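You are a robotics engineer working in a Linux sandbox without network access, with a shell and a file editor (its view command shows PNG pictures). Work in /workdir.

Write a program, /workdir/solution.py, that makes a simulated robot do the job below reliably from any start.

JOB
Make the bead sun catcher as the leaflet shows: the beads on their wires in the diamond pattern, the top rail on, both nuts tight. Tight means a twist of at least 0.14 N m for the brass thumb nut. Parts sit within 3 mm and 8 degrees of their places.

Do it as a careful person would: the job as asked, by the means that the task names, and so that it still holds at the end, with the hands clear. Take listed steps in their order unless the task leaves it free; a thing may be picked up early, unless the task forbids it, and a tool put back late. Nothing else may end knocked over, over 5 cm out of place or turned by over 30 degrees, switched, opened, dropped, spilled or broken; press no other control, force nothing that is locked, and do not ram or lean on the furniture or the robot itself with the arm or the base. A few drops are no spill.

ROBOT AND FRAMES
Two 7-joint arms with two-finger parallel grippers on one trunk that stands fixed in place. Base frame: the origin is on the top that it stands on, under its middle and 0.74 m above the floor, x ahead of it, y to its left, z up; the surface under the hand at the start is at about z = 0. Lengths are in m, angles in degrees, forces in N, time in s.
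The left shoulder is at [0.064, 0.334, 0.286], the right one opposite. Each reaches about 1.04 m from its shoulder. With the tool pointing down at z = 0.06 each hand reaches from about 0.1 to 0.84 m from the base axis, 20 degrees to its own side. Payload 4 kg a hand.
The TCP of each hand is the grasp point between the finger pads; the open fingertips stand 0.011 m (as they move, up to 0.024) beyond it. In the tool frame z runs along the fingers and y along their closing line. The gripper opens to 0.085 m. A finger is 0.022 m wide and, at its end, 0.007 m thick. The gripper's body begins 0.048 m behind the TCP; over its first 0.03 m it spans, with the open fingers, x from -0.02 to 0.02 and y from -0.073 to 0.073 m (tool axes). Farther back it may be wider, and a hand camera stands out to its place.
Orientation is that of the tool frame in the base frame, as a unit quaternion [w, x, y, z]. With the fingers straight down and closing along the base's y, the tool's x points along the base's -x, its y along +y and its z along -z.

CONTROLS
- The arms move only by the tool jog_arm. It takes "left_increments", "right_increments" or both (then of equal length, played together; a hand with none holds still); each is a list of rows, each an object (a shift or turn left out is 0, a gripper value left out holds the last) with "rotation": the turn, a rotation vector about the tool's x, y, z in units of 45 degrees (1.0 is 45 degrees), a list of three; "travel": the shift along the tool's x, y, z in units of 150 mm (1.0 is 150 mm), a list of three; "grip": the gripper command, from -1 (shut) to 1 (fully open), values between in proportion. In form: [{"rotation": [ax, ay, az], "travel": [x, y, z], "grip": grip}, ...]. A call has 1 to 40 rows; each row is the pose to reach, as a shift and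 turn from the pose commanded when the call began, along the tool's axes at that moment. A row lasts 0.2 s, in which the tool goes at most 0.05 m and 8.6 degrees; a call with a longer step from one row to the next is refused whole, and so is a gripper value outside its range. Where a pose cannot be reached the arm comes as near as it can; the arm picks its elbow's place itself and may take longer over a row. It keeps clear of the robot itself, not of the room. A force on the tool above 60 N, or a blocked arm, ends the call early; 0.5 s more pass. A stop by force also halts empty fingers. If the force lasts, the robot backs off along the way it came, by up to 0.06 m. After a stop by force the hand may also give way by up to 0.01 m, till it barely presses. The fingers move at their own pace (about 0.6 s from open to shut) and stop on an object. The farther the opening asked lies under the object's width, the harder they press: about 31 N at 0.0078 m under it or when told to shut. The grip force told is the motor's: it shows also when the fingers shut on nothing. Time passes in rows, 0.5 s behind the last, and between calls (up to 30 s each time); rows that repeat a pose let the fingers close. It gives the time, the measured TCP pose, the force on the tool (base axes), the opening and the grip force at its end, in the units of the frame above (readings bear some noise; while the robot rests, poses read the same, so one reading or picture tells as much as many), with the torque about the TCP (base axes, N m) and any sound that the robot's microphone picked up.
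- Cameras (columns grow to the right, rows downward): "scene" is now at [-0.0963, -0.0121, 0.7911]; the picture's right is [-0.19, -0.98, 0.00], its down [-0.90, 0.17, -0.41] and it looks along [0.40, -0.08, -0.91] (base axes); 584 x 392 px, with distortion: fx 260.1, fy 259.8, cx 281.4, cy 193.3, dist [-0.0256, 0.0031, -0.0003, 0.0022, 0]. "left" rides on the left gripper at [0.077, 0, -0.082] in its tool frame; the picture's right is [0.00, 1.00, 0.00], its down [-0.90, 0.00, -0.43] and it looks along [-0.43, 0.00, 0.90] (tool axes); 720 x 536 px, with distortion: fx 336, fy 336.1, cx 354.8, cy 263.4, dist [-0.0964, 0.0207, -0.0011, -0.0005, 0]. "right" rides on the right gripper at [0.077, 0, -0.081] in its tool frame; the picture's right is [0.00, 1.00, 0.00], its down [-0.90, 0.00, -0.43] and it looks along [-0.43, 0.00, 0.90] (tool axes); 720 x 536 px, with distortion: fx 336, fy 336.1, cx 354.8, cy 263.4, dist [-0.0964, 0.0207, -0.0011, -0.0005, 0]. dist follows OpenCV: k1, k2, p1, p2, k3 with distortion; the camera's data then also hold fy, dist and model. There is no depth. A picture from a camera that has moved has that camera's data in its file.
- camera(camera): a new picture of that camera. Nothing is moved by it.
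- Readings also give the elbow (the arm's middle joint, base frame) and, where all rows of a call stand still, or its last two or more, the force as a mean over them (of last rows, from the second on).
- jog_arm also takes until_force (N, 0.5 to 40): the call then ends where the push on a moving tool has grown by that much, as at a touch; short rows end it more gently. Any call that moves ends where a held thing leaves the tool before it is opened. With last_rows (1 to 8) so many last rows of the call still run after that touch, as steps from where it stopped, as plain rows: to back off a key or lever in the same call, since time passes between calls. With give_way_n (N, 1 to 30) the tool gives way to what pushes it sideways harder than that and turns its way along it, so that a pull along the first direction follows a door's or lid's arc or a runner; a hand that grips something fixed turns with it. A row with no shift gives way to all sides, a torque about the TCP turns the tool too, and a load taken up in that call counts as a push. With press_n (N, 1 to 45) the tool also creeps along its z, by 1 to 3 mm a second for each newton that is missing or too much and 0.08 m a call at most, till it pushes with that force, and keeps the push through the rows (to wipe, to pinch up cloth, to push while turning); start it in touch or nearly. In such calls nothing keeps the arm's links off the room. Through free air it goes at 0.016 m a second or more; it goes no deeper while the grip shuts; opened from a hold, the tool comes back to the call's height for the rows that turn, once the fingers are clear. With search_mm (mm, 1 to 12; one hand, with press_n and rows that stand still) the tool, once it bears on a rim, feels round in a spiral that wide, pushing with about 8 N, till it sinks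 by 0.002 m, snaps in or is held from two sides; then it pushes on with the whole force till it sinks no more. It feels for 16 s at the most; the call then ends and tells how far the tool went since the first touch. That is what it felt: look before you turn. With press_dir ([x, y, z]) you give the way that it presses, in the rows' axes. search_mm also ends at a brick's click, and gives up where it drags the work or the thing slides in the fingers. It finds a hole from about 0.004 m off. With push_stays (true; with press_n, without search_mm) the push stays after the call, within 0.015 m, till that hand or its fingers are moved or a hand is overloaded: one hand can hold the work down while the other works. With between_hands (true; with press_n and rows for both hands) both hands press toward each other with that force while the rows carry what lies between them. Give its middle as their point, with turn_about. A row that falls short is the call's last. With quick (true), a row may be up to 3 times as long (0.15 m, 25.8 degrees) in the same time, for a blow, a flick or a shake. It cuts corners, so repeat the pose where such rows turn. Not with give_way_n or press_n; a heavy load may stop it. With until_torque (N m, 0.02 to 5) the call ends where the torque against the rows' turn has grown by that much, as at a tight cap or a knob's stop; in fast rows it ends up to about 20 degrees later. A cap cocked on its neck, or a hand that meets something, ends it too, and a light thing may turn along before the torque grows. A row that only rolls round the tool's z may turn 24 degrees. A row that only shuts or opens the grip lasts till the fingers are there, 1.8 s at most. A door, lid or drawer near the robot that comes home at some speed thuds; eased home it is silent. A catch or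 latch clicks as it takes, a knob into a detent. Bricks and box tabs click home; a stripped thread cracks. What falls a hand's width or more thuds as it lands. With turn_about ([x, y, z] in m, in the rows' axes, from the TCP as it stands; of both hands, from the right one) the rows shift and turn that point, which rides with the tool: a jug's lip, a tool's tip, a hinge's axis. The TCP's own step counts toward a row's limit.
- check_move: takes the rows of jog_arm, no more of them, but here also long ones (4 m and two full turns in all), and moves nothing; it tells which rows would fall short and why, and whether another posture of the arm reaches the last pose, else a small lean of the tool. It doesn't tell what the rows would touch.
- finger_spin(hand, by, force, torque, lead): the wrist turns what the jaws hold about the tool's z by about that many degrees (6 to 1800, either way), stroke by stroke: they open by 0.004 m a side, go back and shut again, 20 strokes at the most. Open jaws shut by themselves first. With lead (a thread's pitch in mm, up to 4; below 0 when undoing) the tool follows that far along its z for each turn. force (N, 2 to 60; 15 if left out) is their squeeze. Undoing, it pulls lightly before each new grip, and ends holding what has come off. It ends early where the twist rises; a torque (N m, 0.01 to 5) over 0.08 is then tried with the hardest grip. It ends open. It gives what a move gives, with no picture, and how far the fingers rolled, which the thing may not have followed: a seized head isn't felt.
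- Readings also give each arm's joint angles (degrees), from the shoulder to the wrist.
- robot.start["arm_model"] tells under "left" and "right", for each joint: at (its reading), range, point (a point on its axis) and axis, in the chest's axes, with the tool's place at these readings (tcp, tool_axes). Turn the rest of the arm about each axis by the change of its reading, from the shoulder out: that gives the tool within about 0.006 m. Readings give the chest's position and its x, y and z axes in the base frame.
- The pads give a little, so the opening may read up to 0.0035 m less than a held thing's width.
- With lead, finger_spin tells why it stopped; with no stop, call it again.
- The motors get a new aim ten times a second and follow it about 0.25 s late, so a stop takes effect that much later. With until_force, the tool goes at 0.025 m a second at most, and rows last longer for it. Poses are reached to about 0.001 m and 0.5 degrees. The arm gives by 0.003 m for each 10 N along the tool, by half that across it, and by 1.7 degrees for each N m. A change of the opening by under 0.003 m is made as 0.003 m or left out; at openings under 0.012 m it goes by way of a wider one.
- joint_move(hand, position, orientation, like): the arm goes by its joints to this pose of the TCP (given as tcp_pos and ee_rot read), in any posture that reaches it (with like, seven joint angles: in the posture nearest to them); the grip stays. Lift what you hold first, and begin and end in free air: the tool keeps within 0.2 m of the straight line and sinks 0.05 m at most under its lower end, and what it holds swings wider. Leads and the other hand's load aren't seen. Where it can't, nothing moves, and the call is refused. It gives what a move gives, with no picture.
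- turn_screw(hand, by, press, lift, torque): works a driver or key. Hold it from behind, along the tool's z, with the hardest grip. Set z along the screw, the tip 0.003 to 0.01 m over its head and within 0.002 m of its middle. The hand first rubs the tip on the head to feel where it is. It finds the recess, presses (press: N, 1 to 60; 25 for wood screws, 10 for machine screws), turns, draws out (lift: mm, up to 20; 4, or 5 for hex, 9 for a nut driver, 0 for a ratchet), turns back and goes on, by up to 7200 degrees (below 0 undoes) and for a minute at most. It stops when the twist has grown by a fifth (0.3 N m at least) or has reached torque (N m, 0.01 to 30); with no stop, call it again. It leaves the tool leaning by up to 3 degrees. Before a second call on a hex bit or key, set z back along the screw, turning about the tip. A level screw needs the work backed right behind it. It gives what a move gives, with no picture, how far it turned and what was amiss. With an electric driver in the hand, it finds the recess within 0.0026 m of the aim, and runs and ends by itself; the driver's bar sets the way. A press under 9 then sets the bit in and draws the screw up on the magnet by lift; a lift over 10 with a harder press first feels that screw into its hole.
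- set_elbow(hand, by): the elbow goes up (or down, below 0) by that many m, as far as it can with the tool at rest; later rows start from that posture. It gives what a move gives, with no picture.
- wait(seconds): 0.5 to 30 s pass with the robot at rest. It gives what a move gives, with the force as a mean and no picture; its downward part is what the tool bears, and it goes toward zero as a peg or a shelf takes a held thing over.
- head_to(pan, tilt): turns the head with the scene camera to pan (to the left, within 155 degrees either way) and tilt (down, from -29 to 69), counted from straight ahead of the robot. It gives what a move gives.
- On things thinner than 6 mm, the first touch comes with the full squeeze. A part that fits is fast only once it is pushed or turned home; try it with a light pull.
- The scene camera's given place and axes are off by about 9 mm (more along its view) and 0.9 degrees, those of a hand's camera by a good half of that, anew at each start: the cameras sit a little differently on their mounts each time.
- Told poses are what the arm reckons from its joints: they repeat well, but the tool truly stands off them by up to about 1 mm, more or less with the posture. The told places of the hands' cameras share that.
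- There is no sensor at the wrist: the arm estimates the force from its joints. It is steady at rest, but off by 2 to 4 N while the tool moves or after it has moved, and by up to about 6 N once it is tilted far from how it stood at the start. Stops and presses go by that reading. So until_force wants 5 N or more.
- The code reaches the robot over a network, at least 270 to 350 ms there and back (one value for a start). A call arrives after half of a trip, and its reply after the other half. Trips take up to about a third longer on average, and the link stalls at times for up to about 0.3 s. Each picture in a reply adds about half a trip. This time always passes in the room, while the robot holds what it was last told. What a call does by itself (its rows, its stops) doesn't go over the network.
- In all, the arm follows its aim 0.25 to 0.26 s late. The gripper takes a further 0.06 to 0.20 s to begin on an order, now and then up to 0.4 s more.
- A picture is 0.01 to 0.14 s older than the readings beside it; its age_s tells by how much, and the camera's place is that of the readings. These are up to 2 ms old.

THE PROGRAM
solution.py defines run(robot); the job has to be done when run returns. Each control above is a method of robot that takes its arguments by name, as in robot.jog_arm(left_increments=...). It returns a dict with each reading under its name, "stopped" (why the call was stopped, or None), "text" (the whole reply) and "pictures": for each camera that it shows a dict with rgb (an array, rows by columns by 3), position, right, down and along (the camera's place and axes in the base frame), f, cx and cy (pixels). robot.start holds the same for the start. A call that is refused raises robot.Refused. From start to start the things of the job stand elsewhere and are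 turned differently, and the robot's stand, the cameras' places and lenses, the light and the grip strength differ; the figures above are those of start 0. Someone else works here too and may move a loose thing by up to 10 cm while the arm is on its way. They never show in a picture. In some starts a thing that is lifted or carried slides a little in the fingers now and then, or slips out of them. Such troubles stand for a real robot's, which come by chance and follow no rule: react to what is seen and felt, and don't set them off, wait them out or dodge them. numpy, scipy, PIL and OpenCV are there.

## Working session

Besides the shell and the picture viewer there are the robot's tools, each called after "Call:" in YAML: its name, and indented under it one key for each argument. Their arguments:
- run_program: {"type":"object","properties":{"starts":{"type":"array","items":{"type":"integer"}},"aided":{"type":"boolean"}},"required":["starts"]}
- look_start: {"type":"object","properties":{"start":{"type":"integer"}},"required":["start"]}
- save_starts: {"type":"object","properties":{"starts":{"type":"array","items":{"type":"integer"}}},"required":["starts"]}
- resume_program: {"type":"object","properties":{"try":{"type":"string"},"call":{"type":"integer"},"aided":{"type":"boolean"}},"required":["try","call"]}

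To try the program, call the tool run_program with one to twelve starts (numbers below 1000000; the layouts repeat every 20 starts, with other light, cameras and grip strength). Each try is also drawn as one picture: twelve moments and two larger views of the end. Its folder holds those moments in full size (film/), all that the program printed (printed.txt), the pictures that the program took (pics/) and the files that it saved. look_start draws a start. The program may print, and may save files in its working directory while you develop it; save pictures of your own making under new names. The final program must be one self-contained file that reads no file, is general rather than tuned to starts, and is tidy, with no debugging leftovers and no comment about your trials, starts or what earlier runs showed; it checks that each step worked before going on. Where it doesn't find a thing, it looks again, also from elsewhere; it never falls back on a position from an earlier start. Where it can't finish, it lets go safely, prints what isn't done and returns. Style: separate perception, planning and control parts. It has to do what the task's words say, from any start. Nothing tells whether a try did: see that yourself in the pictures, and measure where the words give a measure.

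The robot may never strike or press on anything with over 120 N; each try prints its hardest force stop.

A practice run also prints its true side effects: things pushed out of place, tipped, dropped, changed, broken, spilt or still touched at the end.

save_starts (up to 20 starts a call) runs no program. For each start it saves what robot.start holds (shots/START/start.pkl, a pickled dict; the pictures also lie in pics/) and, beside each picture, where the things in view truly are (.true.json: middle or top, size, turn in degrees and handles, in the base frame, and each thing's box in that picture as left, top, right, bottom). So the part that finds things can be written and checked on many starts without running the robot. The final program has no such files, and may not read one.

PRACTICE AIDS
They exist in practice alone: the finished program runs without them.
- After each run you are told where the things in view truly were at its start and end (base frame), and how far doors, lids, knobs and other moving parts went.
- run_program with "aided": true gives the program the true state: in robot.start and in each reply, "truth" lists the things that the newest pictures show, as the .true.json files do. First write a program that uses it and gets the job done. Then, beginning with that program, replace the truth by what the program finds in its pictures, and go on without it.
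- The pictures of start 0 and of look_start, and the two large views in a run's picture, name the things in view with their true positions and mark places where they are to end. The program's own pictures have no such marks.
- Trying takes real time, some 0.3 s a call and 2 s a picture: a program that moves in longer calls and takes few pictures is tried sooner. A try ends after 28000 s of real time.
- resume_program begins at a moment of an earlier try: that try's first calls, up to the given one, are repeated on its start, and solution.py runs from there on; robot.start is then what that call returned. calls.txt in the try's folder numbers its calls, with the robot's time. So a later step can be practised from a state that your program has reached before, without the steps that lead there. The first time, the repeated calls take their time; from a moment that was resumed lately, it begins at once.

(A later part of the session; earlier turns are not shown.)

```bash
cd /workdir/dev; cat geo.py model.py percep.py
```

```text
import functools
import itertools

import cv2
import numpy as np
from scipy.optimize import least_squares
from scipy.spatial import ConvexHull
from scipy.spatial.transform import Rotation
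from devlog import note  # dev

# ======================================================================================
# Geometry
# ======================================================================================

UP = np.array([0.0, 0.0, 1.0])


def unit(v):
    return v / np.sqrt((v * v).sum(-1, keepdims=True))


def cross(a, b):
    return a[..., [1, 2, 0]] * b[..., [2, 0, 1]] - a[..., [2, 0, 1]] * b[..., [1, 2, 0]]


def turn(vector, degrees=1.0):
    """Rotation matrix about a vector, by its length times the given degrees."""
    return cv2.Rodrigues(np.radians(degrees) * np.asarray(vector, float))[0]


def angle_between(a, b):
    return np.degrees(np.arccos(np.clip(unit(a) @ unit(b), -1, 1)))


def heading(v):
    return np.degrees(np.arctan2(v[1], v[0]))


def level(degrees):
    """Horizontal unit vector with the given heading."""
    return np.array([np.cos(np.radians(degrees)), np.sin(np.radians(degrees)), 0.0])


def wrap(degrees):
    return (degrees + 180) % 360 - 180


class Pose:
    """A rigid motion: the place p and the axes R (columns) of a frame."""

    def __init__(self, p=(0, 0, 0), R=None):
        self.p = np.array(p, float)
        self.R = np.eye(3) if R is None else R

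    def __call__(self, points):
        return np.asarray(points) @ self.R.T + self.p

    def __matmul__(self, other):
        return Pose(self(other.p), self.R @ other.R)

    def inverse(self):
        return Pose(-self.R.T @ self.p, self.R.T)

    def shifted(self, shift):
        return Pose(self.p + shift, self.R)

    @property
    def axis(self):
        return self.R[:, 2]


def along(place, axis):
    """Pose of a round thing whose z lies along the axis."""
    z = unit(np.asarray(axis, float))
    y = unit(np.cross(z, [1, 0, 0] if abs(z[2]) > 0.7 else -UP))
    return Pose(place, np.stack([np.cross(y, z), y, z], 1))


def ring(radius, z, count=24, x=0.0):
    a = np.arange(count) * 2 * np.pi / count
    return np.stack([x + radius * np.cos(a), radius * np.sin(a), np.full(count, z)], 1)


class Convex:
    """A convex body, kept as its corners and as its faces' planes."""

    def __init__(self, points):
        self.points = np.asarray(points, float)
        self.hull = ConvexHull(self.points)
        self.planes = np.unique(self.hull.equations.round(6), axis=0)
        self.middle = (self.points.min(0) + self.points.max(0)) / 2
        self.radius = np.linalg.norm(self.points - self.middle, axis=1).max()

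    def coarse(self):
        return np.vstack([self.points, self.surface(0.03)])

    def distance(self, points):
        """How far the points lie outside the body, at the least."""
        return (points @ self.planes[:, :3].T + self.planes[:, 3]).max(1)

    def hides(self, eye, points, margin):
        """Which points lie behind the body, grown by the margin, as seen from the eye."""
        rays = points - eye
        to_middle = self.middle - eye
        aside = np.linalg.norm(np.cross(unit(rays), to_middle), axis=1)
        near = aside < self.radius + margin
        if near.any():
            rate = rays[near] @ self.planes[:, :3].T
            gap = margin - (self.planes[:, :3] @ eye + self.planes[:, 3])
            when = gap / np.where(np.abs(rate) < 1e-12, 1e-12, rate)
            enter = np.where(rate < 0, when, 0).max(1)
            near[near] = enter < np.where(rate >= 0, when, 1).min(1).clip(max=1)
        return near

    def surface(self, spacing):
        """Points spread over the body's surface."""
        points = []
        for corners in self.points[self.hull.simplices]:
            n = int(np.linalg.norm(corners - np.roll(corners, 1, 0), axis=1).max() / spacing) + 1
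            i, j = np.tril_indices(n + 1)
            points.append(np.stack([n - i, i - j, j], 1) @ corners / n)
        points = np.vstack(points)
        return points[np.unique(np.round(points / spacing), axis=0, return_index=True)[1]]


def box(xs, ys, zs):
    return Convex(list(itertools.product(xs, ys, zs)))


def lathe(profile, count=24, x=0.0):
    """A round body from (z, radius) pairs."""
    return Convex(np.vstack([ring(radius, z, count, x) for z, radius in profile]))
from geo import *  # dev

# ======================================================================================
# The kit and the hand (lengths in m; a part's origin is its middle, its z the bore)
# ======================================================================================

ROWS = (("blue", "white", "red", "white", "blue"),
        ("white", "red", "yellow", "red", "white"),
        ("blue", "white", "red", "white", "blue"))
WIRES = (-0.058, -0.029, 0.0, 0.029, 0.058)
POSTS = (-0.098, 0.098)
MAT_TOP = 0.010
BASE_HEIGHT, WIRE_LENGTH, POST_LENGTH = 0.024, 0.079, 0.092
BEAD_HEIGHT, SPACER_HEIGHT, RAIL_HEIGHT, NUT_HEIGHT = 0.022, 0.068, 0.012, 0.016


class Mark:
    """A closed line on a face: a hole's rim (dark inside) or the face's own border."""

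    def __init__(self, points, normal, hole):
        self.points, self.normal, self.hole = points, np.array(normal, float), hole


class Shape:
    def __init__(self, name, bodies, marks):
        self.name, self.bodies, self.marks = name, bodies, marks
        self.points = np.vstack([body.points for body in bodies])
        self.radius = np.linalg.norm(self.points, axis=1).max()
        self.skin = np.vstack([body.surface(0.004) for body in bodies])


def end_marks(z, rim, bore, chamfer, x=0.0):
    """The marks of a bored end face; it faces the way of z's sign."""
    side = np.sign(z)
    marks = [Mark(ring(bore, z - side * chamfer, 16, x), side * UP, True)]
    return marks + ([Mark(ring(rim, z), side * UP, False)] if rim else [])


def face_mark(xs, ys, z):
    corners = [(xs[0], ys[0], z), (xs[1], ys[0], z), (xs[1], ys[1], z), (xs[0], ys[1], z)]
    return Mark(np.array(corners), np.sign(z + 1e-9) * UP, False)


def bead_shape(radius=0.012, half=BEAD_HEIGHT / 2, flat=0.0082, bore=0.0022):
    heights = np.linspace(-1, 1, 7)
    body = lathe([(half * h, radius - (radius - flat) * h * h) for h in heights])
    return Shape("bead", [body], end_marks(half, flat, bore, 0.001) + end_marks(-half, flat, bore, 0.001))


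def spacer_shape(radius=0.0109, half=SPACER_HEIGHT / 2, bore=0.0035, bevel=0.0008, sink=0.001):
    body = lathe([(-half, radius - bevel), (bevel - half, radius), (half - bevel, radius), (half, radius - bevel)])
    return Shape("spacer", [body], end_marks(half, radius - bevel, bore, sink) + end_marks(-half, radius - bevel, bore, sink))


def nut_shape(head=0.0108, collar=0.0067, half=NUT_HEIGHT / 2, under=-0.0018, bore=0.0033, bevel=0.0005):
    bodies = [lathe([(under, head - bevel), (under + bevel, head), (half - bevel, head), (half, head - bevel)]),
              lathe([(-half, collar - bevel / 2), (bevel / 2 - half, collar), (under, collar)])]
    return Shape("nut", bodies, end_marks(half, head - bevel, bore, 0.0005) + end_marks(-half, collar - bevel / 2, bore, 0.0005))


def rail_shape(length=0.115, width=0.014, half=RAIL_HEIGHT / 2, small=0.0025, large=0.0036, wires=WIRES, posts=POSTS):
    xs, ys = (-length, length), (-width, width)
    marks = []
    for z in (-half, half):
        marks.append(face_mark(xs, ys, z))
        for x in wires + posts:
            marks += end_marks(z, 0, large if x in posts else small, 0, x)
    return Shape("rail", [box(xs, ys, (-half, half))], marks)


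def base_shape(length=0.12, width=0.036, bevel=0.003, height=BASE_HEIGHT, wire=0.0015, post=0.0028, wire_length=WIRE_LENGTH,
               post_length=POST_LENGTH, wires=WIRES, posts=POSTS):
    """The base's origin is the middle of its top face."""
    corner = [[length - bevel, width - bevel, height / 2 - bevel]] + bevel * unit(np.array(list(itertools.product((0, 1), repeat=3))[1:]))
    bodies = [Convex(np.vstack([corner * signs for signs in itertools.product((-1, 1), repeat=3)]) - height / 2 * UP)]
    bodies += [lathe([(0, wire), (wire_length - 0.003, wire), (wire_length, 0.0003)], 10, x) for x in wires]
    bodies += [lathe([(0, post), (post_length - 0.002, post), (post_length, post - 0.001)], 12, x) for x in posts]
    return Shape("base", bodies, [])


def mat_shape(length=0.31, width=0.14, apart=0.057, out=0.09, thick=0.0045, long=0.0245, high=0.007):
    """The mat and the two rests on it. Its origin is the middle of its top, its y points to the robot."""
    rests = [box((x - thick, x + thick), (out - long, out + long), (0, high)) for x in (-apart, apart)]
    return Shape("mat", [box((-length, length), (-width, width), (-MAT_TOP, 0))] + rests,
                 [face_mark((-length, length), (-width, width), 0.0)])


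def leaflet_shape(length=0.21, slope=0.297, lean=26):
    """A tent card. Its origin is the middle of its near foot, its y points to the robot."""
    back, high = slope * np.sin(np.radians(lean)), slope * np.cos(np.radians(lean))
    return Shape("leaflet", [Convex([(x, y, z) for x in (-length, length) for y, z in ((0, 0), (-back, high), (-2 * back, 0))])], [])


BEAD, SPACER, NUT = bead_shape(), spacer_shape(), nut_shape()
RAIL, BASE, MAT, LEAFLET = rail_shape(), base_shape(), mat_shape(), leaflet_shape()

MAX_OPENING = 0.085
PAD_HALF_WIDTH = 0.011
CAMERA_MOUNT = Pose([0.077, 0, -0.0818], turn([0, 1, 0], -25.49) @ turn(UP, 90))


def fingertip(opening):
    """How far the fingertips stand beyond the TCP."""
    return np.sqrt(0.0575 ** 2 - (opening / 2 - 0.0057) ** 2) - 0.033


def finger_bodies(opening, travel=0.0):
    """The fingers in the tool frame, with the room they sweep in closing by the travel."""
    tip, face, bodies = fingertip(opening), opening / 2, []
    reach = fingertip(opening - travel)
    for side in (-1, 1):
        pad = [(face, reach), (face + 0.0075, reach), (face + 0.012, tip - 0.02),
               (face + 0.018, tip - 0.038), (face, tip - 0.038)]
        link = [(face, tip - 0.038), (face + 0.022, tip - 0.032), (0.073, -0.07), (0.07, -0.095), (0.008, -0.075)]
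        for outline, half in ((pad, PAD_HALF_WIDTH), (link, 0.0195)):
            bodies.append(Convex([(x, side * y, z) for x in (-half, half) for y, z in outline]))
    return bodies


HAND_BODIES = [box((-0.03, 0.03), (-0.04, 0.04), (-0.09, -0.062)),
               lathe([(-0.36, 0.048), (-0.145, 0.048), (-0.085, 0.04)], 12),
               box((-0.063, -0.03), (-0.024, 0.024), (-0.125, -0.085)),
               box((0.03, 0.094), (-0.032, 0.032), (-0.175, -0.14)),
               box((0.03, 0.1), (-0.016, 0.016), (-0.12, -0.074))]
ARM_FOOT = lathe([(0, 0.052), (0.36, 0.052)])
TRUNK_BODIES = [lathe([(0, 0.055), (0.045, 0.055)]), lathe([(0, 0.05), (0.12, 0.05)]), lathe([(0, 0.02), (0.7, 0.02)])]
from model import *  # dev

# ======================================================================================
# Perception: pictures
# ======================================================================================

WORK_AREA = ((0.03, 0.60), (-0.58, 0.60))
# hue range (degrees) and least chroma in the plane (log R/G, log G/B)
HUES = {"red": (-25, 24, 0.42), "orange": (42, 68, 0.8), "gold": (66, 100, 0.55), "green": (115, 175, 0.35),
        "blue": (205, 265, 0.33), "wood": (42, 80, 0.24), "brown": (10, 62, 0.26)}


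def in_work_area(points):
    (x0, x1), (y0, y1) = WORK_AREA
    return (points[..., 0] > x0) & (points[..., 0] < x1) & (points[..., 1] > y0) & (points[..., 1] < y1)


def disc(radius):
    return cv2.getStructuringElement(cv2.MORPH_ELLIPSE, (2 * radius + 1, 2 * radius + 1))


def sample(image, uv, interpolation=cv2.INTER_LINEAR):
    uv = np.asarray(uv, np.float32)
    flat = uv.reshape(len(uv), -1, 2)
    values = cv2.remap(image, flat, None, interpolation, borderMode=cv2.BORDER_REPLICATE)
    return values.reshape(uv.shape[:-1] + image.shape[2:])


class Camera:
    """A hand's camera: its lens, its place on the hand and its colour cast."""

    def __init__(self, picture):
        self.focal = np.array([picture["f"], picture.get("fy", picture["f"])], float)
        self.centre = np.array([picture["cx"], picture["cy"]], float)
        self.dist = np.array(picture.get("dist", np.zeros(5)), float)
        self.height, self.width = picture["rgb"].shape[:2]
        self.mount = CAMERA_MOUNT
        self.casts = []
        u, v = np.meshgrid(np.arange(0, self.width + 8, 8.0), np.arange(0, self.height + 8, 8.0))
        coarse = self.directions(np.stack([u, v], -1).reshape(-1, 2)).reshape(u.shape + (3,))
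        pixels = np.stack(np.meshgrid(np.arange(self.width), np.arange(self.height)), -1)
        self.rays = sample(coarse.astype(np.float32), pixels / 8)

    def pixels(self, points):
        """Where points, given in the camera's frame, show."""
        k1, k2, p1, p2, k3 = self.dist
        xy = points[..., :2] / np.maximum(points[..., 2:], 1e-3)
        x, y = xy[..., 0], xy[..., 1]
        r2 = np.minimum(x * x + y * y, 4)
        radial = 1 + r2 * (k1 + r2 * (k2 + r2 * k3))
        bent = np.stack([x * radial + 2 * p1 * x * y + p2 * (r2 + 2 * x * x),
                         y * radial + p1 * (r2 + 2 * y * y) + 2 * p2 * x * y], -1)
        return bent * self.focal + self.centre

    def directions(self, uv):
        rays = np.c_[(uv - self.centre) / self.focal, np.ones(len(uv))]
        for _ in range(12):
            rays[:, :2] += (uv - self.pixels(rays)) / self.focal
        return rays


class View:
    """One picture of a hand's camera, sorted into colours."""

    def __init__(self, camera, rgb, tool, opening):
        self.camera, self.tool = camera, tool
        self.fingers = finger_bodies(opening) + HAND_BODIES[:1]
        free = self.clear_of(()) > 0
        ground = free & in_work_area(self.ground(MAT_TOP))
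        ground = ground if ground.sum() > 1000 else free
        image = cv2.GaussianBlur(rgb.astype(np.float32), (0, 0), 0.6)
        typical = np.median(image[ground][::7], axis=0)
        if len(camera.casts) < 4:
            camera.casts.append(np.median(np.log((image[ground][::7] + 4) / (image[ground][::7, 1:2] + 4)), axis=0))
        image /= (np.exp(np.median(camera.casts, axis=0)) * typical[1]).astype(np.float32)
        self.light = image.mean(2)
        r, g, b = cv2.split(2 * np.sqrt(image + 0.1))
        self.features = cv2.merge([(r + g + b) / 3, 1.3 * (r - g), 1.3 * (g - b)])
        r, g, b = cv2.split(np.log(cv2.GaussianBlur(image, (0, 0), 0.8) + 0.06))
        self.tint = cv2.merge([r - g, g - b])
        self.masks = self._colour_masks()

    def clear_of(self, parts):
        """Mask of the pixels that show neither the fingers nor the parts."""
        mask = np.ones((self.camera.height, self.camera.width), np.uint8)
        for bodies, pose in [(self.fingers, self.tool)] + [(part.shape.bodies, part.pose) for part in parts]:
            for body in bodies:
                points = (self.pose.inverse() @ pose)(body.points if body.radius < 0.04 else body.coarse)
                uv = self.camera.pixels(points[points[:, 2] > 0.02])
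                if len(uv):
                    cv2.fillConvexPoly(mask, cv2.convexHull(uv.clip(-3000, 3000).astype(np.int32)), 0)
        return cv2.erode(mask, disc(3))

    def _colour_masks(self):
        chroma, hue = cv2.cartToPolar(self.tint[..., 0], self.tint[..., 1], angleInDegrees=True)
        masks = {name: ((hue - low) % 360 < high - low) & (chroma > least) for name, (low, high, least) in HUES.items()}
        small = cv2.morphologyEx(cv2.blur(self.light, (4, 4))[::4, ::4], cv2.MORPH_CLOSE, disc(2))
        around = cv2.resize(cv2.morphologyEx(small, cv2.MORPH_OPEN, disc(11)), self.light.shape[::-1])
        masks["wood"] &= (chroma < 0.95) & (self.light > 0.55)
        masks["brown"] &= (chroma < 0.95) & (self.light < 1.15) & (self.light > 0.1)
        masks["white"] = (chroma < 0.24) & (self.light > 1.22 * np.maximum(around, 0.7))
        masks["plain"] = chroma < 0.17
        return {name: mask.astype(np.uint8) for name, mask in masks.items()}

    @property
    def pose(self):
        return self.tool @ self.camera.mount

    def project(self, points):
        return self.camera.pixels(self.pose.inverse()(points))

    def inside(self, uv, border=2):
        return ((uv > border) & (uv < np.array([self.camera.width, self.camera.height]) - 1 - border)).all(-1)

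    def ground(self, z, uv=None):
        """Where the pixels' rays (by default all of them) meet the level z."""
        pose = self.pose
        rays = (self.camera.rays if uv is None else self.camera.directions(uv)) @ pose.R.T.astype(np.float32)
        return rays * (np.float32(z - pose.p[2]) / np.minimum(rays[..., 2:], -1e-3)) + pose.p.astype(np.float32)

    def scale(self, points):
        """Pixels per metre at the points."""
        return self.camera.focal[0] / np.maximum(self.pose.inverse()(points)[..., 2], 0.02)

    def sees(self, points, others=()):
        """Which points are in the picture and behind neither the fingers nor the other parts."""
        eye = self.pose.p
        seen = self.inside(self.project(points))
        for bodies, pose in [(self.fingers, self.tool)] + [(part.shape.bodies, part.pose) for part in others]:
            if seen.any():
                back = pose.inverse()
                for body in bodies:
                    seen &= ~body.hides(back(eye), back(points), 0.0008)
        return seen


# ======================================================================================
# Perception: fitting a shape to the edges in pictures
# ======================================================================================

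class Part:
    """A thing of the kit, where it is believed to be."""

    def __init__(self, shape, colour, pose, score=0.0):
        self.shape, self.colour, self.pose, self.score = shape, colour, pose, score

    def at(self, pose, score=0.0):
        return Part(self.shape, self.colour, pose, score)

    @property
    def tone(self):
        return "gold" if self.colour == "yellow" else self.colour

    @property
    def name(self):
        return f"{self.colour} bead" if self.shape is BEAD else self.shape.name


def walk(points, uv, spacing):
    """Even steps along a closed line: the points, their pixels and the outward normals there."""
    ends, steps = np.roll(points, -1, 0), np.roll(uv, -1, 0) - uv
    lengths = np.linalg.norm(steps, axis=1) + 1e-9
    total = np.r_[0, np.cumsum(lengths)]
    count = int(np.clip(total[-1] / spacing, 8, 160))
    stations = (np.arange(count) + 0.5) * total[-1] / count
    k = np.searchsorted(total, stations) - 1
    share = ((stations - total[k]) / lengths[k])[:, None]
    winding = np.sign(np.sum(uv[:, 0] * steps[:, 1] - uv[:, 1] * steps[:, 0]))
    return points[k] + share * (ends[k] - points[k]), winding * steps[k, ::-1] * [1, -1] / lengths[k, None]


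OUTLINE, BORDER, HOLE = range(3)


def contour(part, view, others):
    """The part's visible lines: points in the world, their normals in the picture, their kinds."""
    to_camera = view.pose.inverse() @ part.pose
    eye = to_camera.inverse().p
    if to_camera.p[2] < 0.02:
        return np.zeros((0, 3)), np.zeros((0, 2)), np.zeros(0, int)
    lines = []
    for body in part.shape.bodies:
        seen = to_camera(body.points)
        flat = seen[:, :2] / np.maximum(seen[:, 2:], 0.01) * view.camera.focal
        hull = cv2.convexHull(flat.astype(np.float32), returnPoints=False)[:, 0]
        lines.append(walk(body.points[hull], flat[hull], 3) + (OUTLINE, body))
    for mark in part.shape.marks:
        if mark.normal @ unit(eye - mark.points.mean(0)) > (0.35 if mark.hole else 0.15):
            seen = to_camera(mark.points)
            flat = seen[:, :2] / np.maximum(seen[:, 2:], 0.01) * view.camera.focal
            lines.append(walk(mark.points, flat, 3 if mark.hole else 5) + (HOLE if mark.hole else BORDER, None))
    points, normals = (np.vstack([line[k] for line in lines]) for k in (0, 1))
    kinds = np.concatenate([np.full(len(line[0]), line[2]) for line in lines])
    keep = view.sees(part.pose(points), others)
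    if len(part.shape.bodies) > 1:
        for body in part.shape.bodies:
            foreign = np.concatenate([np.full(len(line[0]), line[3] is not body) for line in lines])
            keep &= ~(foreign & body.hides(eye, points, -0.0006))
    return part.pose(points[keep]), normals[keep], kinds[keep]


def edge_evidence(part, view, others, reach):
    """Across each visible line: where edges lie, how likely each is the part's, and how the line follows the pose."""
    points, normals, kinds = contour(part, view, others)
    if len(points) < 6:
        return None
    uv = view.project(points)
    offsets = np.arange(-reach - 2, reach + 2.1, 0.5)
    track = uv[:, None] + offsets[:, None] * normals[:, None]
    sideways = normals[:, None, ::-1] * [1, -1]
    profile = sum(sample(view.features, track + k * sideways) for k in (-1, 0, 1)) / 3
    slope = profile[:, 2:] - profile[:, :-2]
    strength = np.linalg.norm(slope, axis=2)
    before, here, after = strength[:, 2:-4], strength[:, 3:-3], strength[:, 4:-2]
    where = offsets[4:-4] + 0.25 * np.clip((after - before) / np.maximum(2 * here - before - after, 1e-6), -1, 1)
    likely = (here >= before) * (here > after) * here ** 2 / (here ** 2 + 0.07 ** 2)
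    own = sample(view.masks[part.tone], track, cv2.INTER_NEAREST)
    likely[kinds == OUTLINE] *= (0.55 + 0.45 * own[:, :-8] - 0.25 * own[:, 8:] * own[:, :-8])[kinds == OUTLINE]
    likely[kinds == HOLE] *= slope[kinds == HOLE, 3:-3, 0] > 0
    pull = np.stack([((view.project(points + 1e-4 * e) - uv) * normals).sum(1) / 1e-4 for e in np.eye(3)], 1)
    return where, likely, np.c_[pull, np.cross(points - part.pose.p, pull)]


def pose_change(old, new, axes=np.eye(3)):
    return np.r_[(new.p - old.p) @ axes, cv2.Rodrigues(new.R @ old.R.T)[0][:, 0] @ axes]


def stepped(pose, step):
    return Pose(pose.p + step[:3], turn(np.degrees(step[3:])) @ pose.R)


def snap_to_edges(evidence, prior, gone, reach):
    """The step that brings the lines onto their likeliest edges, and how well they then agree (0 to 1)."""
    where, likely, jacobian = (np.vstack(column) for column in zip(*evidence))
    step, rows = np.zeros(len(gone)), np.arange(len(where))
    for blur in np.geomspace(reach * 0.7, max(reach * 0.2, 0.6), 5):
        weights = likely * np.exp(-0.5 * ((where - (jacobian @ step)[:, None]) / blur) ** 2)
        best = weights.argmax(1)
        weight = weights[rows, best]
        weighted = jacobian.T * weight / (1 + blur) ** 2
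        step = np.linalg.solve(weighted @ jacobian + prior, weighted @ where[rows, best] - prior @ gone)
    return step, weight.sum() / (len(weight) + 4)


def fit(part, views, shift, tilt, others=(), reach=4, axes=np.eye(3)):
    """Move the part onto its edges in the views. It may go by about shift (m) and tilt (degrees) along the axes."""
    frame = np.kron(np.eye(2), axes)
    prior = frame @ np.diag(1 / np.r_[shift, np.radians(tilt)] ** 2) @ frame.T
    start = part.pose
    others = [other for other in others if other is not part]
    for wide in (reach, max(reach / 2, 2), 2):
        evidence = [edges for edges in (edge_evidence(part, view, others, wide) for view in views) if edges]
        if not evidence:
            return part.at(part.pose)
        step, score = snap_to_edges(evidence, prior, pose_change(start, part.pose), wide)
        part = part.at(stepped(part.pose, step), score)
    return part
```

```bash
cd /workdir/dev; cat detect.py world.py
```

```text
from percep import *  # dev

# ======================================================================================
# Perception: finding things
# ======================================================================================

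BEAD_COLOURS = ("red", "blue", "white", "yellow", "green", "orange")
ON_GROUND = dict(shift=(0.02, 0.02, 0.0004), tilt=(0.2, 0.2, 0.2))


def fill_holes(mask, largest):
    count, labels, stats, _ = cv2.connectedComponentsWithStats(1 - mask, connectivity=4)
    return mask | (stats[:, cv2.CC_STAT_AREA] < largest)[labels]


def patches(view, tone):
    return fill_holes(cv2.morphologyEx(view.masks[tone], cv2.MORPH_CLOSE, disc(4 if tone == "brown" else 1)), 900)


def spots(view, mask, least, most):
    """Pixels at the middle of the mask's patches that are between two radii (m) thick."""
    depth = cv2.GaussianBlur(cv2.distanceTransform(mask, cv2.DIST_L2, 5), (0, 0), 1.0)
    rows, columns = np.nonzero((depth >= cv2.dilate(depth, disc(5))) & (depth > 2.5))
    if not len(rows):
        return []
    uv, thick = np.c_[columns, rows].astype(float), depth[rows, columns] + 0.5
    ground = view.ground(0.018, uv)
    radius = thick / view.scale(ground)
    good = in_work_area(ground) & (radius > least) & (radius < most)
    kept = []
    for k in sorted(np.flatnonzero(good), key=lambda k: -thick[k]):
        if all(np.linalg.norm(uv[k] - uv[j]) > 1.3 * thick[j] for j in kept):
            kept.append(k)
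    return list(uv[kept])


def fill(part, view, others=()):
    """The shares of the part's outline that are in view, and of that, that show the part's colour."""
    points = part.pose(part.shape.skin[::max(1, len(part.shape.skin) // 150)] * 0.75)
    seen = view.sees(points, [other for other in others if other is not part])
    if not seen.any():
        return 0.0, 0.0
    return seen.mean(), sample(view.masks[part.tone], view.project(points[seen]), cv2.INTER_NEAREST).mean()


def bead_sightings(view):
    """(colour, pixel of the middle) of the beads that plainly stand upright in the view."""
    sightings = []
    for colour in BEAD_COLOURS:
        for uv in spots(view, patches(view, Part(BEAD, colour, None).tone), 0.006, 0.016):
            bead = Part(BEAD, colour, Pose(view.ground(0.018, uv[None])[0]))
            bead = fit(bead, [view], (0.02, 0.02, 0.01), (1, 1, 1), reach=6)
            shown, coloured = fill(bead, view)
            if bead.score > 0.55 and shown > 0.95 and coloured > 0.6:
                sightings.append((colour, view.project(bead.pose.p)))
    return sightings


def calibrate(views):
    """Find how the cameras sit on the hands, from beads that show in several views."""
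    cameras = list({id(view.camera): view.camera for view in views}.values())
    seen = [(k, colour, uv) for k, view in enumerate(views) for colour, uv in bead_sightings(view)]
    view_of = np.array([k for k, _, _ in seen])
    colours = np.array([colour for _, colour, _ in seen])
    rays = np.array([unit(views[k].camera.directions(uv[None])[0]) for k, _, uv in seen])

    def sight_lines(x):
        for camera, error in zip(cameras, x.reshape(-1, 6)):
            camera.mount = CAMERA_MOUNT @ Pose(error[:3] * 0.005, turn(error[3:], 0.5))
        poses = [view.pose for view in views]
        eyes, turns = np.array([pose.p for pose in poses]), np.array([pose.R for pose in poses])
        return eyes[view_of], np.einsum("nij,nj->ni", turns[view_of], rays)

    def on_level(eyes, ways, z):
        return (eyes + ways * ((z - eyes[:, 2]) / ways[:, 2])[:, None])[:, :2]

    levels = (BEAD_HEIGHT / 2, MAT_TOP + BEAD_HEIGHT / 2)
    first, second = np.nonzero((colours[:, None] == colours) & (view_of[:, None] < view_of))

    def gaps(x):
        eyes, ways = sight_lines(x)
        places = np.array([on_level(eyes, ways, z) for z in levels])
        return places[:, first] - places[:, second]

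    x = np.zeros(6 * len(cameras))
    for gate in (0.03, 0.018, 0.01, 0.005, 0.003):
        sizes = np.linalg.norm(gaps(x), axis=2)
        pairs = np.flatnonzero(sizes.min(0) < gate)
        floor = sizes.argmin(0)[pairs] if gate < 0.015 else np.ones(len(pairs), int)
        x = least_squares(lambda x: np.r_[gaps(x)[floor, pairs].ravel() / (gate / 3), x], x, loss="soft_l1").x
    sizes = np.linalg.norm(gaps(x), axis=2).min(0)
    return sizes[sizes < 0.003]


CELL = 0.002
GRID = np.stack(np.meshgrid(np.arange(*WORK_AREA[0], CELL), np.arange(*WORK_AREA[1], CELL), indexing="ij"), -1)


def from_above(views, z, layer, others=()):
    """A layer of each view laid on the level z of the work area; NaN where the view doesn't show it."""
    points = np.dstack([GRID, np.full(GRID.shape[:2], z)])
    maps = []
    for view in views:
        clear = view.clear_of(others)
        uv = view.project(points)
        steep = unit(view.pose.p - points)[..., 2] > 0.55
        seen = view.inside(uv) & steep & (sample(clear, uv, cv2.INTER_NEAREST) > 0)
        maps.append(np.where(seen, sample(layer(view).astype(np.float32), uv), np.nan))
    return np.array(maps)


def mean_seen(maps):
    return np.nansum(maps, 0) / np.maximum(np.isfinite(maps).sum(0), 1)


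def rectangles(evidence, pattern, extent, yaws, count=1, within=True):
    """The best places (score, pose) of a pattern(along, across) in a map, apart from each other."""
    steps = np.arange(-round(extent / CELL), round(extent / CELL) + 1) * CELL
    offsets = np.stack(np.meshgrid(steps, steps, indexing="ij"), -1)
    scores = []
    for yaw in yaws:
        kernel = pattern(offsets @ level(yaw)[:2], offsets @ level(yaw + 90)[:2]).astype(np.float32)
        scores.append(cv2.filter2D(evidence.astype(np.float32), -1, kernel / kernel.clip(0).sum(),
                                   borderType=cv2.BORDER_CONSTANT))
    best, turned = np.where(within, np.max(scores, 0), -1), np.argmax(scores, 0)
    found = []
    for _ in range(count):
        cell = np.unravel_index(best.argmax(), best.shape)
        found.append((best[cell], Pose(np.r_[GRID[cell], 0], turn(UP, yaws[turned[cell]]))))
        best[np.linalg.norm(GRID - GRID[cell], axis=2) < 0.04] = -1
    return found


def plank(shape):
    """The pattern of a shape's first body: wood inside, none around."""
    length, width = shape.bodies[0].points.max(0)[:2]

    def pattern(a, b):
        within = (np.abs(a) < length) & (np.abs(b) < width)
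        return within - 1.0 * (~within & (np.abs(a) < length + 0.03) & (np.abs(b) < width + 0.012))
    return pattern


def wood_map(views, z, others):
    return mean_seen(2 * from_above(views, z, lambda view: view.masks["wood"], others) - 1)


def find_mat(views):
    """The mat, by its thin pale border."""
    length, width = MAT.bodies[0].points.max(0)[:2] - 0.001
    ridges = mean_seen(from_above(
        views, MAT_TOP, lambda view: np.clip(cv2.morphologyEx(view.light, cv2.MORPH_TOPHAT, disc(3)) / 0.3, 0, 1)))
    border = lambda a, b: np.exp(-0.5 * (np.maximum(np.abs(a) - length, np.abs(b) - width) / 0.0025) ** 2)
    (score, pose), = rectangles(ridges, border, 0.35, np.arange(80, 100.1, 0.5))
    return Part(MAT, "plain", pose.shifted(MAT_TOP * UP), score)


def find_base(views, others=()):
    top = MAT_TOP + BASE_HEIGHT
    (_, pose), = rectangles(wood_map(views, top, others), plank(BASE), 0.16, np.arange(0, 180, 3))
    base = Part(BASE, "wood", pose.shifted(top * UP))
    base = fit(base, views, (0.02, 0.02, 0.0005), (0.1, 0.1, 5), others, reach=12)
    return fit(base, views, (0.02, 0.02, 0.002), (1, 1, 5), others)


def slid_away(base, views, others):
    """Whether the base's wood shows better at another place than where it is believed to be."""
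    evidence, yaws = wood_map(views, base.pose.p[2], others), [heading(base.pose.R[:, 0])]
    (best, pose), = rectangles(evidence, plank(BASE), 0.16, yaws)
    here = rectangles(evidence, plank(BASE), 0.16, yaws, within=np.linalg.norm(GRID - base.pose.p[:2], axis=2) < 0.012)[0][0]
    note("slid", best, here, (pose.p - base.pose.p)[:2] * 1000)  # dev
    return best > here + 0.06


def find_rail(views, mat, others):
    rails = []
    for top in (RAIL_HEIGHT, MAT_TOP + 0.007 + RAIL_HEIGHT):
        for score, pose in rectangles(wood_map(views, top, others), plank(RAIL), 0.15, np.arange(0, 180, 3), 3):
            if score > 0.2 and belongs_here(mat, pose.p):
                rail = Part(RAIL, "wood", pose.shifted((top - RAIL_HEIGHT / 2) * UP))
                rail = fit(rail, views, (0.02, 0.02, 0.01), (2, 6, 6), others, reach=12, axes=pose.R)
                rails.append(fit(rail, views, (0.02, 0.02, 0.01), (6, 6, 6), others, reach=6))
    return [rail for rail in best_first(rails)[:1] if rail.score > 0.5]


def find_leaflet(views, mat):
    """The leaflet, by the pale margin along its foot beyond the mat."""
    shade = mean_seen(from_above(views, 0.0, lambda view: np.log(view.light + 0.05)))
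    past = -mat.pose.inverse()(np.dstack([GRID, np.zeros(GRID.shape[:2])]))[..., 1] - MAT.points[:, 1].max()
    evidence = np.clip(shade - np.median(shade[(past > 0.005) & (past < 0.02)]), -0.1, 0.35) * (past > 0.005)
    length = LEAFLET.points[:, 0].max()
    margin = lambda a, b: (np.abs(a) < length + 0.02) * (np.abs(b) < 0.012) * np.where((b < 0) & (np.abs(a) < length), 1, -1)
    (score, pose), = rectangles(evidence, margin, 0.25, np.arange(70, 110.1, 1))
    return Part(LEAFLET, "white", pose, score)


def floor_at(mat, points):
    local = mat.pose.inverse()(points)
    return np.where((np.abs(local[..., :2]) < MAT.points.max(0)[:2]).all(-1), MAT_TOP, 0.0)


def belongs_here(mat, point):
    """Whether a place is near enough to the mat for a part of this kit."""
    return (np.abs(mat.pose.inverse()(point)[:2]) < MAT.points.max(0)[:2] + 0.19).all()


def resting_ways(shape):
    """(axis, height of the middle) of the ways in which a small part can rest on a level top."""
    if shape is BEAD:
        return [(UP, BEAD_HEIGHT / 2)] + [(level(yaw), 0.012) for yaw in range(0, 180, 30)]
    lying = [(level(yaw) + rise * UP, height) for yaw in range(0, 360, 40) for rise, height in ((0, 0.011), (0.55, 0.01))]
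    return [(UP, NUT_HEIGHT / 2), (-UP, NUT_HEIGHT / 2)] + lying


def settle(part, views, others, reach, rise=0.004):
    """Fit a part that rests on something; rise is how unsure its height is."""
    if abs(part.pose.axis[2]) > 0.96 and part.shape is not RAIL:
        upright = along(part.pose.p, np.sign(part.pose.axis[2]) * UP)
        return fit(part.at(upright), views, (0.02, 0.02, rise), (0.3, 0.3, 0.01), others, reach)
    return fit(part, views, (0.02, 0.02, rise), (6, 6, 6), others, reach)


def best_first(parts):
    return sorted(parts, key=lambda part: -part.score)


def small_part_guesses(view, mat, colour, uv, others):
    """The beads or nuts that a round patch might be, each fitted to the view."""
    def at_pixel(uv, height):
        return view.ground(floor_at(mat, view.ground(0.018, uv[None])[0]) + height, uv[None])[0]

    middles = [at_pixel(uv, BEAD_HEIGHT / 2)] + [at_pixel(uv, BEAD_HEIGHT) - BEAD_HEIGHT / 2 * UP] * (colour == "white")
    reach = int(np.clip(0.003 * view.scale(middles[0]), 4, 9))
    round_one = best_first(settle(Part(BEAD, colour, Pose(p)), [view], others, reach, 0.002) for p in middles)[0]
    if round_one.score < 0.2:
        return []
    kinds = [(BEAD, colour, view.project(round_one.pose.p))] + [(NUT, "gold", uv)] * (colour == "yellow")
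    return [settle(Part(shape, paint, along(at_pixel(pixel, height), axis)), [view], others, reach, 0.002)
            for shape, paint, pixel in kinds for axis, height in resting_ways(shape)]


def spacer_guesses(view, mat, pixels, others):
    """The standing, leaning or lying spacers that a long patch might be, each fitted to the view."""
    flat = view.ground(0.011, pixels)
    way = np.linalg.svd(flat - flat.mean(0), full_matrices=False)[2][0]
    order = np.argsort(flat @ way)
    if np.ptp(flat @ way) > 0.25:
        return []
    poses = []
    for end, inward in ((order[:len(order) // 6 + 1], way), (order[-len(order) // 6:], -way)):
        floor = floor_at(mat, flat[end].mean(0))
        foot = view.ground(floor + 0.008, pixels[end]).mean(0) - 0.004 * inward
        to_eye = view.pose.p - foot
        upward = unit(to_eye - (to_eye @ inward) * inward)
        for rise in np.radians([0, 25, 50, 75]):
            axis = np.cos(rise) * inward + np.sin(rise) * upward
            poses.append(along(foot + SPACER_HEIGHT / 2 * axis, axis))
        poses.append(along(view.ground(floor + 0.004, pixels[end]).mean(0) + (SPACER_HEIGHT / 2 - 0.004) * UP, UP))
    rough = best_first(settle(Part(SPACER, "brown", pose), [view], others, 12) for pose in poses)
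    return [settle(spacer, [view], others, 5) for spacer in rough[:6]]


def agreement(part, views, others):
    """How much of the part's colour shows where it should (1 is enough), and in how many views it should."""
    shares = np.array([fill(part, view, others) for view in views])
    weights = shares[:, 0] * (shares[:, 0] > 0.5)
    enough = 0.22 if part.colour == "white" else 0.5
    return weights @ shares[:, 1] / max(weights.sum(), 1e-6) / enough, weights.sum()


def discover(views, mat, known):
    """The beads, spacers and nuts in the views that aren't among the known parts."""
    found = []

    def consider(guesses):
        guesses = best_first(part for part in guesses if part.score > 0.25)
        guesses = best_first(part for shape in (BEAD, SPACER, NUT) for part in [g for g in guesses if g.shape is shape][:3])
        if len(views) > 1:
            guesses = [settle(part, views, known + found, 9) if part.shape is SPACER else part for part in guesses]
            guesses = best_first(settle(part, views, known + found, 5) for part in guesses)
        for part in guesses[:1]:
            part.info = agreement(part, views, known + found)  # dev
            apart = all(np.linalg.norm(part.pose.p - other.pose.p) > 0.015 for other in known + found)
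            if (part.score > (0.36 if part.shape is SPACER else 0.42) and apart and belongs_here(mat, part.pose.p)
                    and agreement(part, views, known + found)[0] > 1):
                found.append(part)

    for colour in ("red", "blue", "green", "orange", "yellow", "brown", "white"):
        for view in views:
            mask = patches(view, "gold" if colour == "yellow" else colour) & view.clear_of(known + found)
            if colour == "brown":
                mask = cv2.morphologyEx(mask, cv2.MORPH_OPEN, disc(3))
                labels = cv2.connectedComponents(mask)[1]
                for label in {labels[int(v), int(u)] for u, v in spots(view, mask, 0.005, 0.016)}:
                    consider(spacer_guesses(view, mat, np.argwhere(labels == label)[::3, ::-1].astype(float), known + found))
            else:
                for uv in spots(view, mask, 0.0045, 0.016):
                    if belongs_here(mat, view.ground(0.018, uv[None])[0]):
                        consider(small_part_guesses(view, mat, colour, uv, known + found))
    return found


def refine_mounts(views, parts):
    """Adjust the cameras' mounts and the parts' places together, on all their edges."""
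    cameras = list({id(view.camera): view.camera for view in views}.values())
    mounts = [camera.mount for camera in cameras]
    for wide in (5, 3, 2):
        sigmas = [np.r_[[0.003] * 3, np.radians([0.4] * 3)]] * len(cameras)
        sigmas += [np.r_[[0.0002] * 3, np.radians([0.04] * 3)]] * len(views)
        gone = [pose_change(mount, camera.mount, mount.R) for mount, camera in zip(mounts, cameras)] + [np.zeros(6)] * len(views)
        for part in parts:
            flat = standing_pose(part)
            sigmas.append(np.r_[0.02, 0.02, 0.0002, np.radians([0.1, 0.1, 1])] if flat else np.r_[[0.01] * 3, [0.05] * 3])
            gone.append(pose_change(flat or part.pose, part.pose))
        evidence = []
        for (k, view), (j, part) in itertools.product(enumerate(views), enumerate(parts)):
            edges = edge_evidence(part, view, [other for other in parts if other is not part], wide)
            if edges:
                where, likely, own = edges
                pulls, twists = own[:, :3], own[:, 3:] + np.cross(part.pose.p - view.pose.p, own[:, :3])
                jacobian = np.zeros((len(own), len(sigmas), 6), np.float32)
                jacobian[:, cameras.index(view.camera)] = -np.c_[pulls @ view.pose.R, twists @ view.pose.R]
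                jacobian[:, len(cameras) + k] = jacobian[:, cameras.index(view.camera)]
                jacobian[:, len(cameras) + len(views) + j] = own
                evidence.append((where, likely * 0.2, jacobian.reshape(len(own), -1)))
        steps = snap_to_edges(evidence, np.diag(np.concatenate(sigmas) ** -2), np.concatenate(gone), wide)[0].reshape(-1, 6)
        for camera, step in zip(cameras, steps):
            camera.mount = camera.mount @ Pose(step[:3], turn(np.degrees(step[3:])))
        for part, step in zip(parts, steps[-len(parts):]):
            part.pose = stepped(part.pose, step)


def standing_pose(part):
    """The pose of a part that stands level on the table or the mat; None if it doesn't."""
    foot = (part.shape.points @ part.pose.R.T)[:, 2].min() + part.pose.p[2]
    floor = MAT_TOP if foot > MAT_TOP / 2 else 0.0
    up = np.sign(part.pose.axis[2]) * UP
    if part.shape is RAIL or angle_between(part.pose.axis, up) > 2 or abs(foot - floor) > 0.004:
        return None
    R = turn(np.degrees(np.cross(part.pose.axis, up))) @ part.pose.R
    return Pose(np.r_[part.pose.p[:2], floor - (part.shape.points @ R.T)[:, 2].min()], R)


def find_clutter(views, mat, known):
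    """Cells of the table beside the mat that hold something foreign."""
    coloured = lambda view: 1 - view.masks["plain"]
    cells = mean_seen(from_above(views, 0.01, coloured, known)) > 0.6
    beside = np.abs(mat.pose.inverse()(np.dstack([GRID, np.zeros(GRID.shape[:2])]))[..., 0]) > MAT.points[:, 0].max() + 0.08
    return GRID[cv2.morphologyEx((cells & beside).astype(np.uint8), cv2.MORPH_OPEN, disc(2)) > 0]
from detect import *  # dev

# ======================================================================================
# Perception: what is known of the table
# ======================================================================================


class Slot:
    """A place in the sun catcher: which part belongs there, on which pin, and how high its middle sits."""

    def __init__(self, shape, colour, x, height, pin_length, label):
        self.shape, self.colour, self.label = shape, colour, label
        self.local, self.pin_length = Pose([x, 0, height]), pin_length

    def takes(self, part):
        return part.shape is self.shape and part.colour == self.colour


def assembly_steps():
    """The leaflet's steps, each a list of slots that may be filled in any order."""
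    steps = [[Slot(BEAD, colour, x, (row + 0.5) * BEAD_HEIGHT, WIRE_LENGTH, f"{colour} bead of row {row + 1}, wire {k + 1}")
              for k, (colour, x) in enumerate(zip(colours, WIRES))] for row, colours in enumerate(ROWS)]
    steps.append([Slot(SPACER, "brown", x, SPACER_HEIGHT / 2, POST_LENGTH, f"spacer {k + 1}") for k, x in enumerate(POSTS)])
    steps.append([Slot(RAIL, "wood", 0, SPACER_HEIGHT + RAIL_HEIGHT / 2, POST_LENGTH, "top rail")])
    steps.append([Slot(NUT, "gold", x, SPACER_HEIGHT + RAIL_HEIGHT + NUT_HEIGHT / 2, POST_LENGTH, f"nut {k + 1}")
                  for k, x in enumerate(POSTS)])
    return steps


class World:
    """The mat, the leaflet, the base, the loose parts and the slots that are filled."""

    def __init__(self, views):
        self.filled, self.loose = [], []
        self.mat = find_mat(views)
        self.leaflet = find_leaflet(views, self.mat)
        self.base = find_base(views, [self.leaflet])
        self.loose = find_rail(views, self.mat, self.fixed())
        self.loose += discover(views, self.mat, self.things())
        refine_mounts(views, [self.base] + self.loose)
        self.mat = find_mat(views)
        self.survey(views)
        self.clutter = find_clutter(views, self.mat, self.things())

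    def seated(self, slot):
        return Part(slot.shape, slot.colour, self.base.pose @ slot.local)

    def fixed(self):
        return [self.leaflet, self.base] + [self.seated(slot) for slot in self.filled]

    def things(self, but=None):
        return self.fixed() + [part for part in self.loose if part is not but]

    def spare(self, slot):
        return [part for part in self.loose if slot.takes(part)]

    def survey(self, views):
        """Forget the loose parts and find everything anew."""
        self.loose = []
        if not self.follow_base(views):
            self.refind_base(views)
        if all(slot.shape is not RAIL for slot in self.filled):
            self.loose = find_rail(views, self.mat, self.fixed())
        self.loose += discover(views, self.mat, self.things())

    def follow_base(self, views, held=()):
        """Bring the base's place up to date; False if it doesn't show where it was."""
        others = [part for part in self.things() if part is not self.base] + list(held)
        base = fit(self.base.at(levelled(self.base.pose)), views, (0.01, 0.01, 0.0005), (0.1, 0.1, 2), others, reach=9)
        there = base.score > 0.36 and not slid_away(base, views, others)
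        note("base", (base.pose.p - self.base.pose.p) * 1000, heading(base.pose.R[:, 0]) - heading(self.base.pose.R[:, 0]), base.score, there)  # dev
        if there:
            self.base = base
        return there

    def refind_base(self, views, held=()):
        base = find_base(views, [self.leaflet] + list(held))
        if base.pose.R[:, 0] @ self.base.pose.R[:, 0] < 0:
            base = base.at(base.pose @ Pose(R=turn(UP, 180)))
        before, self.base = self.base, base
        if not self.follow_base(views, held):
            self.base = before
        return self.base is not before

    def review(self, view, but=None):
        """Drop the loose parts that are gone from the view, and add those that are new in it."""
        for part in [part for part in self.loose if part is not but]:
            shows, weight = agreement(part, [view], self.things(but=part))
            if weight > 0.7 and shows < 0.7 and view.scale(part.pose.p) > 800:
                note("gone", part.name, part.pose.p, shows, weight)  # dev
                self.loose.remove(part)
        known = len(self.loose)  # dev
        if all(part.shape is not RAIL for part in self.things()):
            self.loose += find_rail([view], self.mat, self.things())
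        self.loose += discover([view], self.mat, self.things())
        for part in self.loose[known:]: note("new", part.name, part.pose.p, part.pose.axis, part.score)  # dev

    def sharpen(self, part, view):
        """Measure a loose part in a close view; False if it isn't there as expected."""
        others = self.things(but=part)
        if part.shape is RAIL:
            seen = fit(part, [view], (0.005, 0.005, 0.001), (2, 2, 2), others, reach=8)
        else:
            seen = settle(part, [view], others, 8, 0.0005)
            if part.shape is not SPACER and seen.score > 0.25 and (part.tone == "gold" or abs(seen.pose.axis[2]) < 0.96 or seen.score < 0.5):
                colour = "yellow" if part.shape is NUT else part.colour
                guesses = best_first(small_part_guesses(view, self.mat, colour, view.project(seen.pose.p), others))
                guesses = best_first(settle(guess, [view], others, 4, 0.0005) for guess in guesses[:4])
                seen = guesses[0] if guesses and guesses[0].score > seen.score + 0.05 else seen
        note("sharpen", part.name, part.pose.p, seen.pose.p, seen.pose.axis, seen.score, agreement(seen, [view], others))  # dev
        if seen.score < 0.36 or agreement(seen, [view], others)[0] < 0.9:
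            self.loose.remove(part)
            return False
        part.shape, part.colour, part.pose, part.score = seen.shape, seen.colour, seen.pose, seen.score
        return True

    def measure_held(self, part, view):
        """The part between the fingers as the view shows it, or None. It may have slid or swung on the pads."""
        reach = 10 if part.shape is BEAD else 14
        swing = 3 if part.shape is RAIL else 6
        options = dict(shift=(0.004, 0.001, 0.004), tilt=(1, swing, 1), axes=view.tool.R)
        seen = fit(fit(part, [view], reach=reach, **options), [view], **options)
        if seen.score < 0.5:
            slid = [part.at(Pose(part.pose.p + view.tool.R @ [x, 0, z], turn(view.tool.R[:, 1], angle) @ part.pose.R))
                    for x, z, angle in itertools.product((-0.006, 0, 0.006), (-0.006, 0, 0.006), (-15, 0, 15))]
            other = fit(best_first(fit(guess, [view], reach=reach, **options) for guess in slid)[0], [view], **options)
            seen = other if other.score > seen.score + 0.06 else seen
        return seen if seen.score > 0.3 and agreement(seen, [view], ())[0] > 0.9 else None

    def nut_on_post(self, slot, view):
        """The nut on the slot's post, at whatever height, or None."""
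        nut = self.seated(slot)
        self.follow_base([view], [nut])
        nut = self.seated(slot)
        seen = best_first(fit(nut.at(nut.pose.shifted(rise * UP)), [view], (0.0004, 0.0004, 0.005), (1, 1, 0.1), reach=6)
                          for rise in (0, 0.003, 0.006, 0.009))[0]
        note("nut", (seen.pose.p - nut.pose.p) * 1000, seen.score, view.tool.inverse()(seen.pose.p) * 1000)  # dev
        return seen if seen.score > 0.3 else None

    def height_error(self, slot, views):
        """How far above its seat the slot's part sits; None if it doesn't show on its pin."""
        part = self.seated(slot)
        others = [other for other in self.things() if other is not self.base
                  and np.linalg.norm(other.pose.p - part.pose.p) > 1e-6]
        guesses = [fit(part.at(part.pose.shifted(rise * UP)), views, (0.001, 0.001, 0.005), (1, 1, 0.5), others, reach=5)
                   for rise in (0, 0.007, 0.014)]
        seen = max(guesses, key=lambda guess: guess.score - 4 * abs(guess.pose.p[2] - part.pose.p[2]))
        note("seat", slot.label, (seen.pose.p - part.pose.p) * 1000, seen.score, agreement(seen, views, others))  # dev
        if seen.score > 0.3 and agreement(seen, views, others)[0] > 0.9:
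            return seen.pose.p[2] - part.pose.p[2]
        return None


def levelled(base_pose):
    return Pose(np.r_[base_pose.p[:2], MAT_TOP + BASE_HEIGHT], turn(UP, heading(base_pose.R[:, 0])))
```

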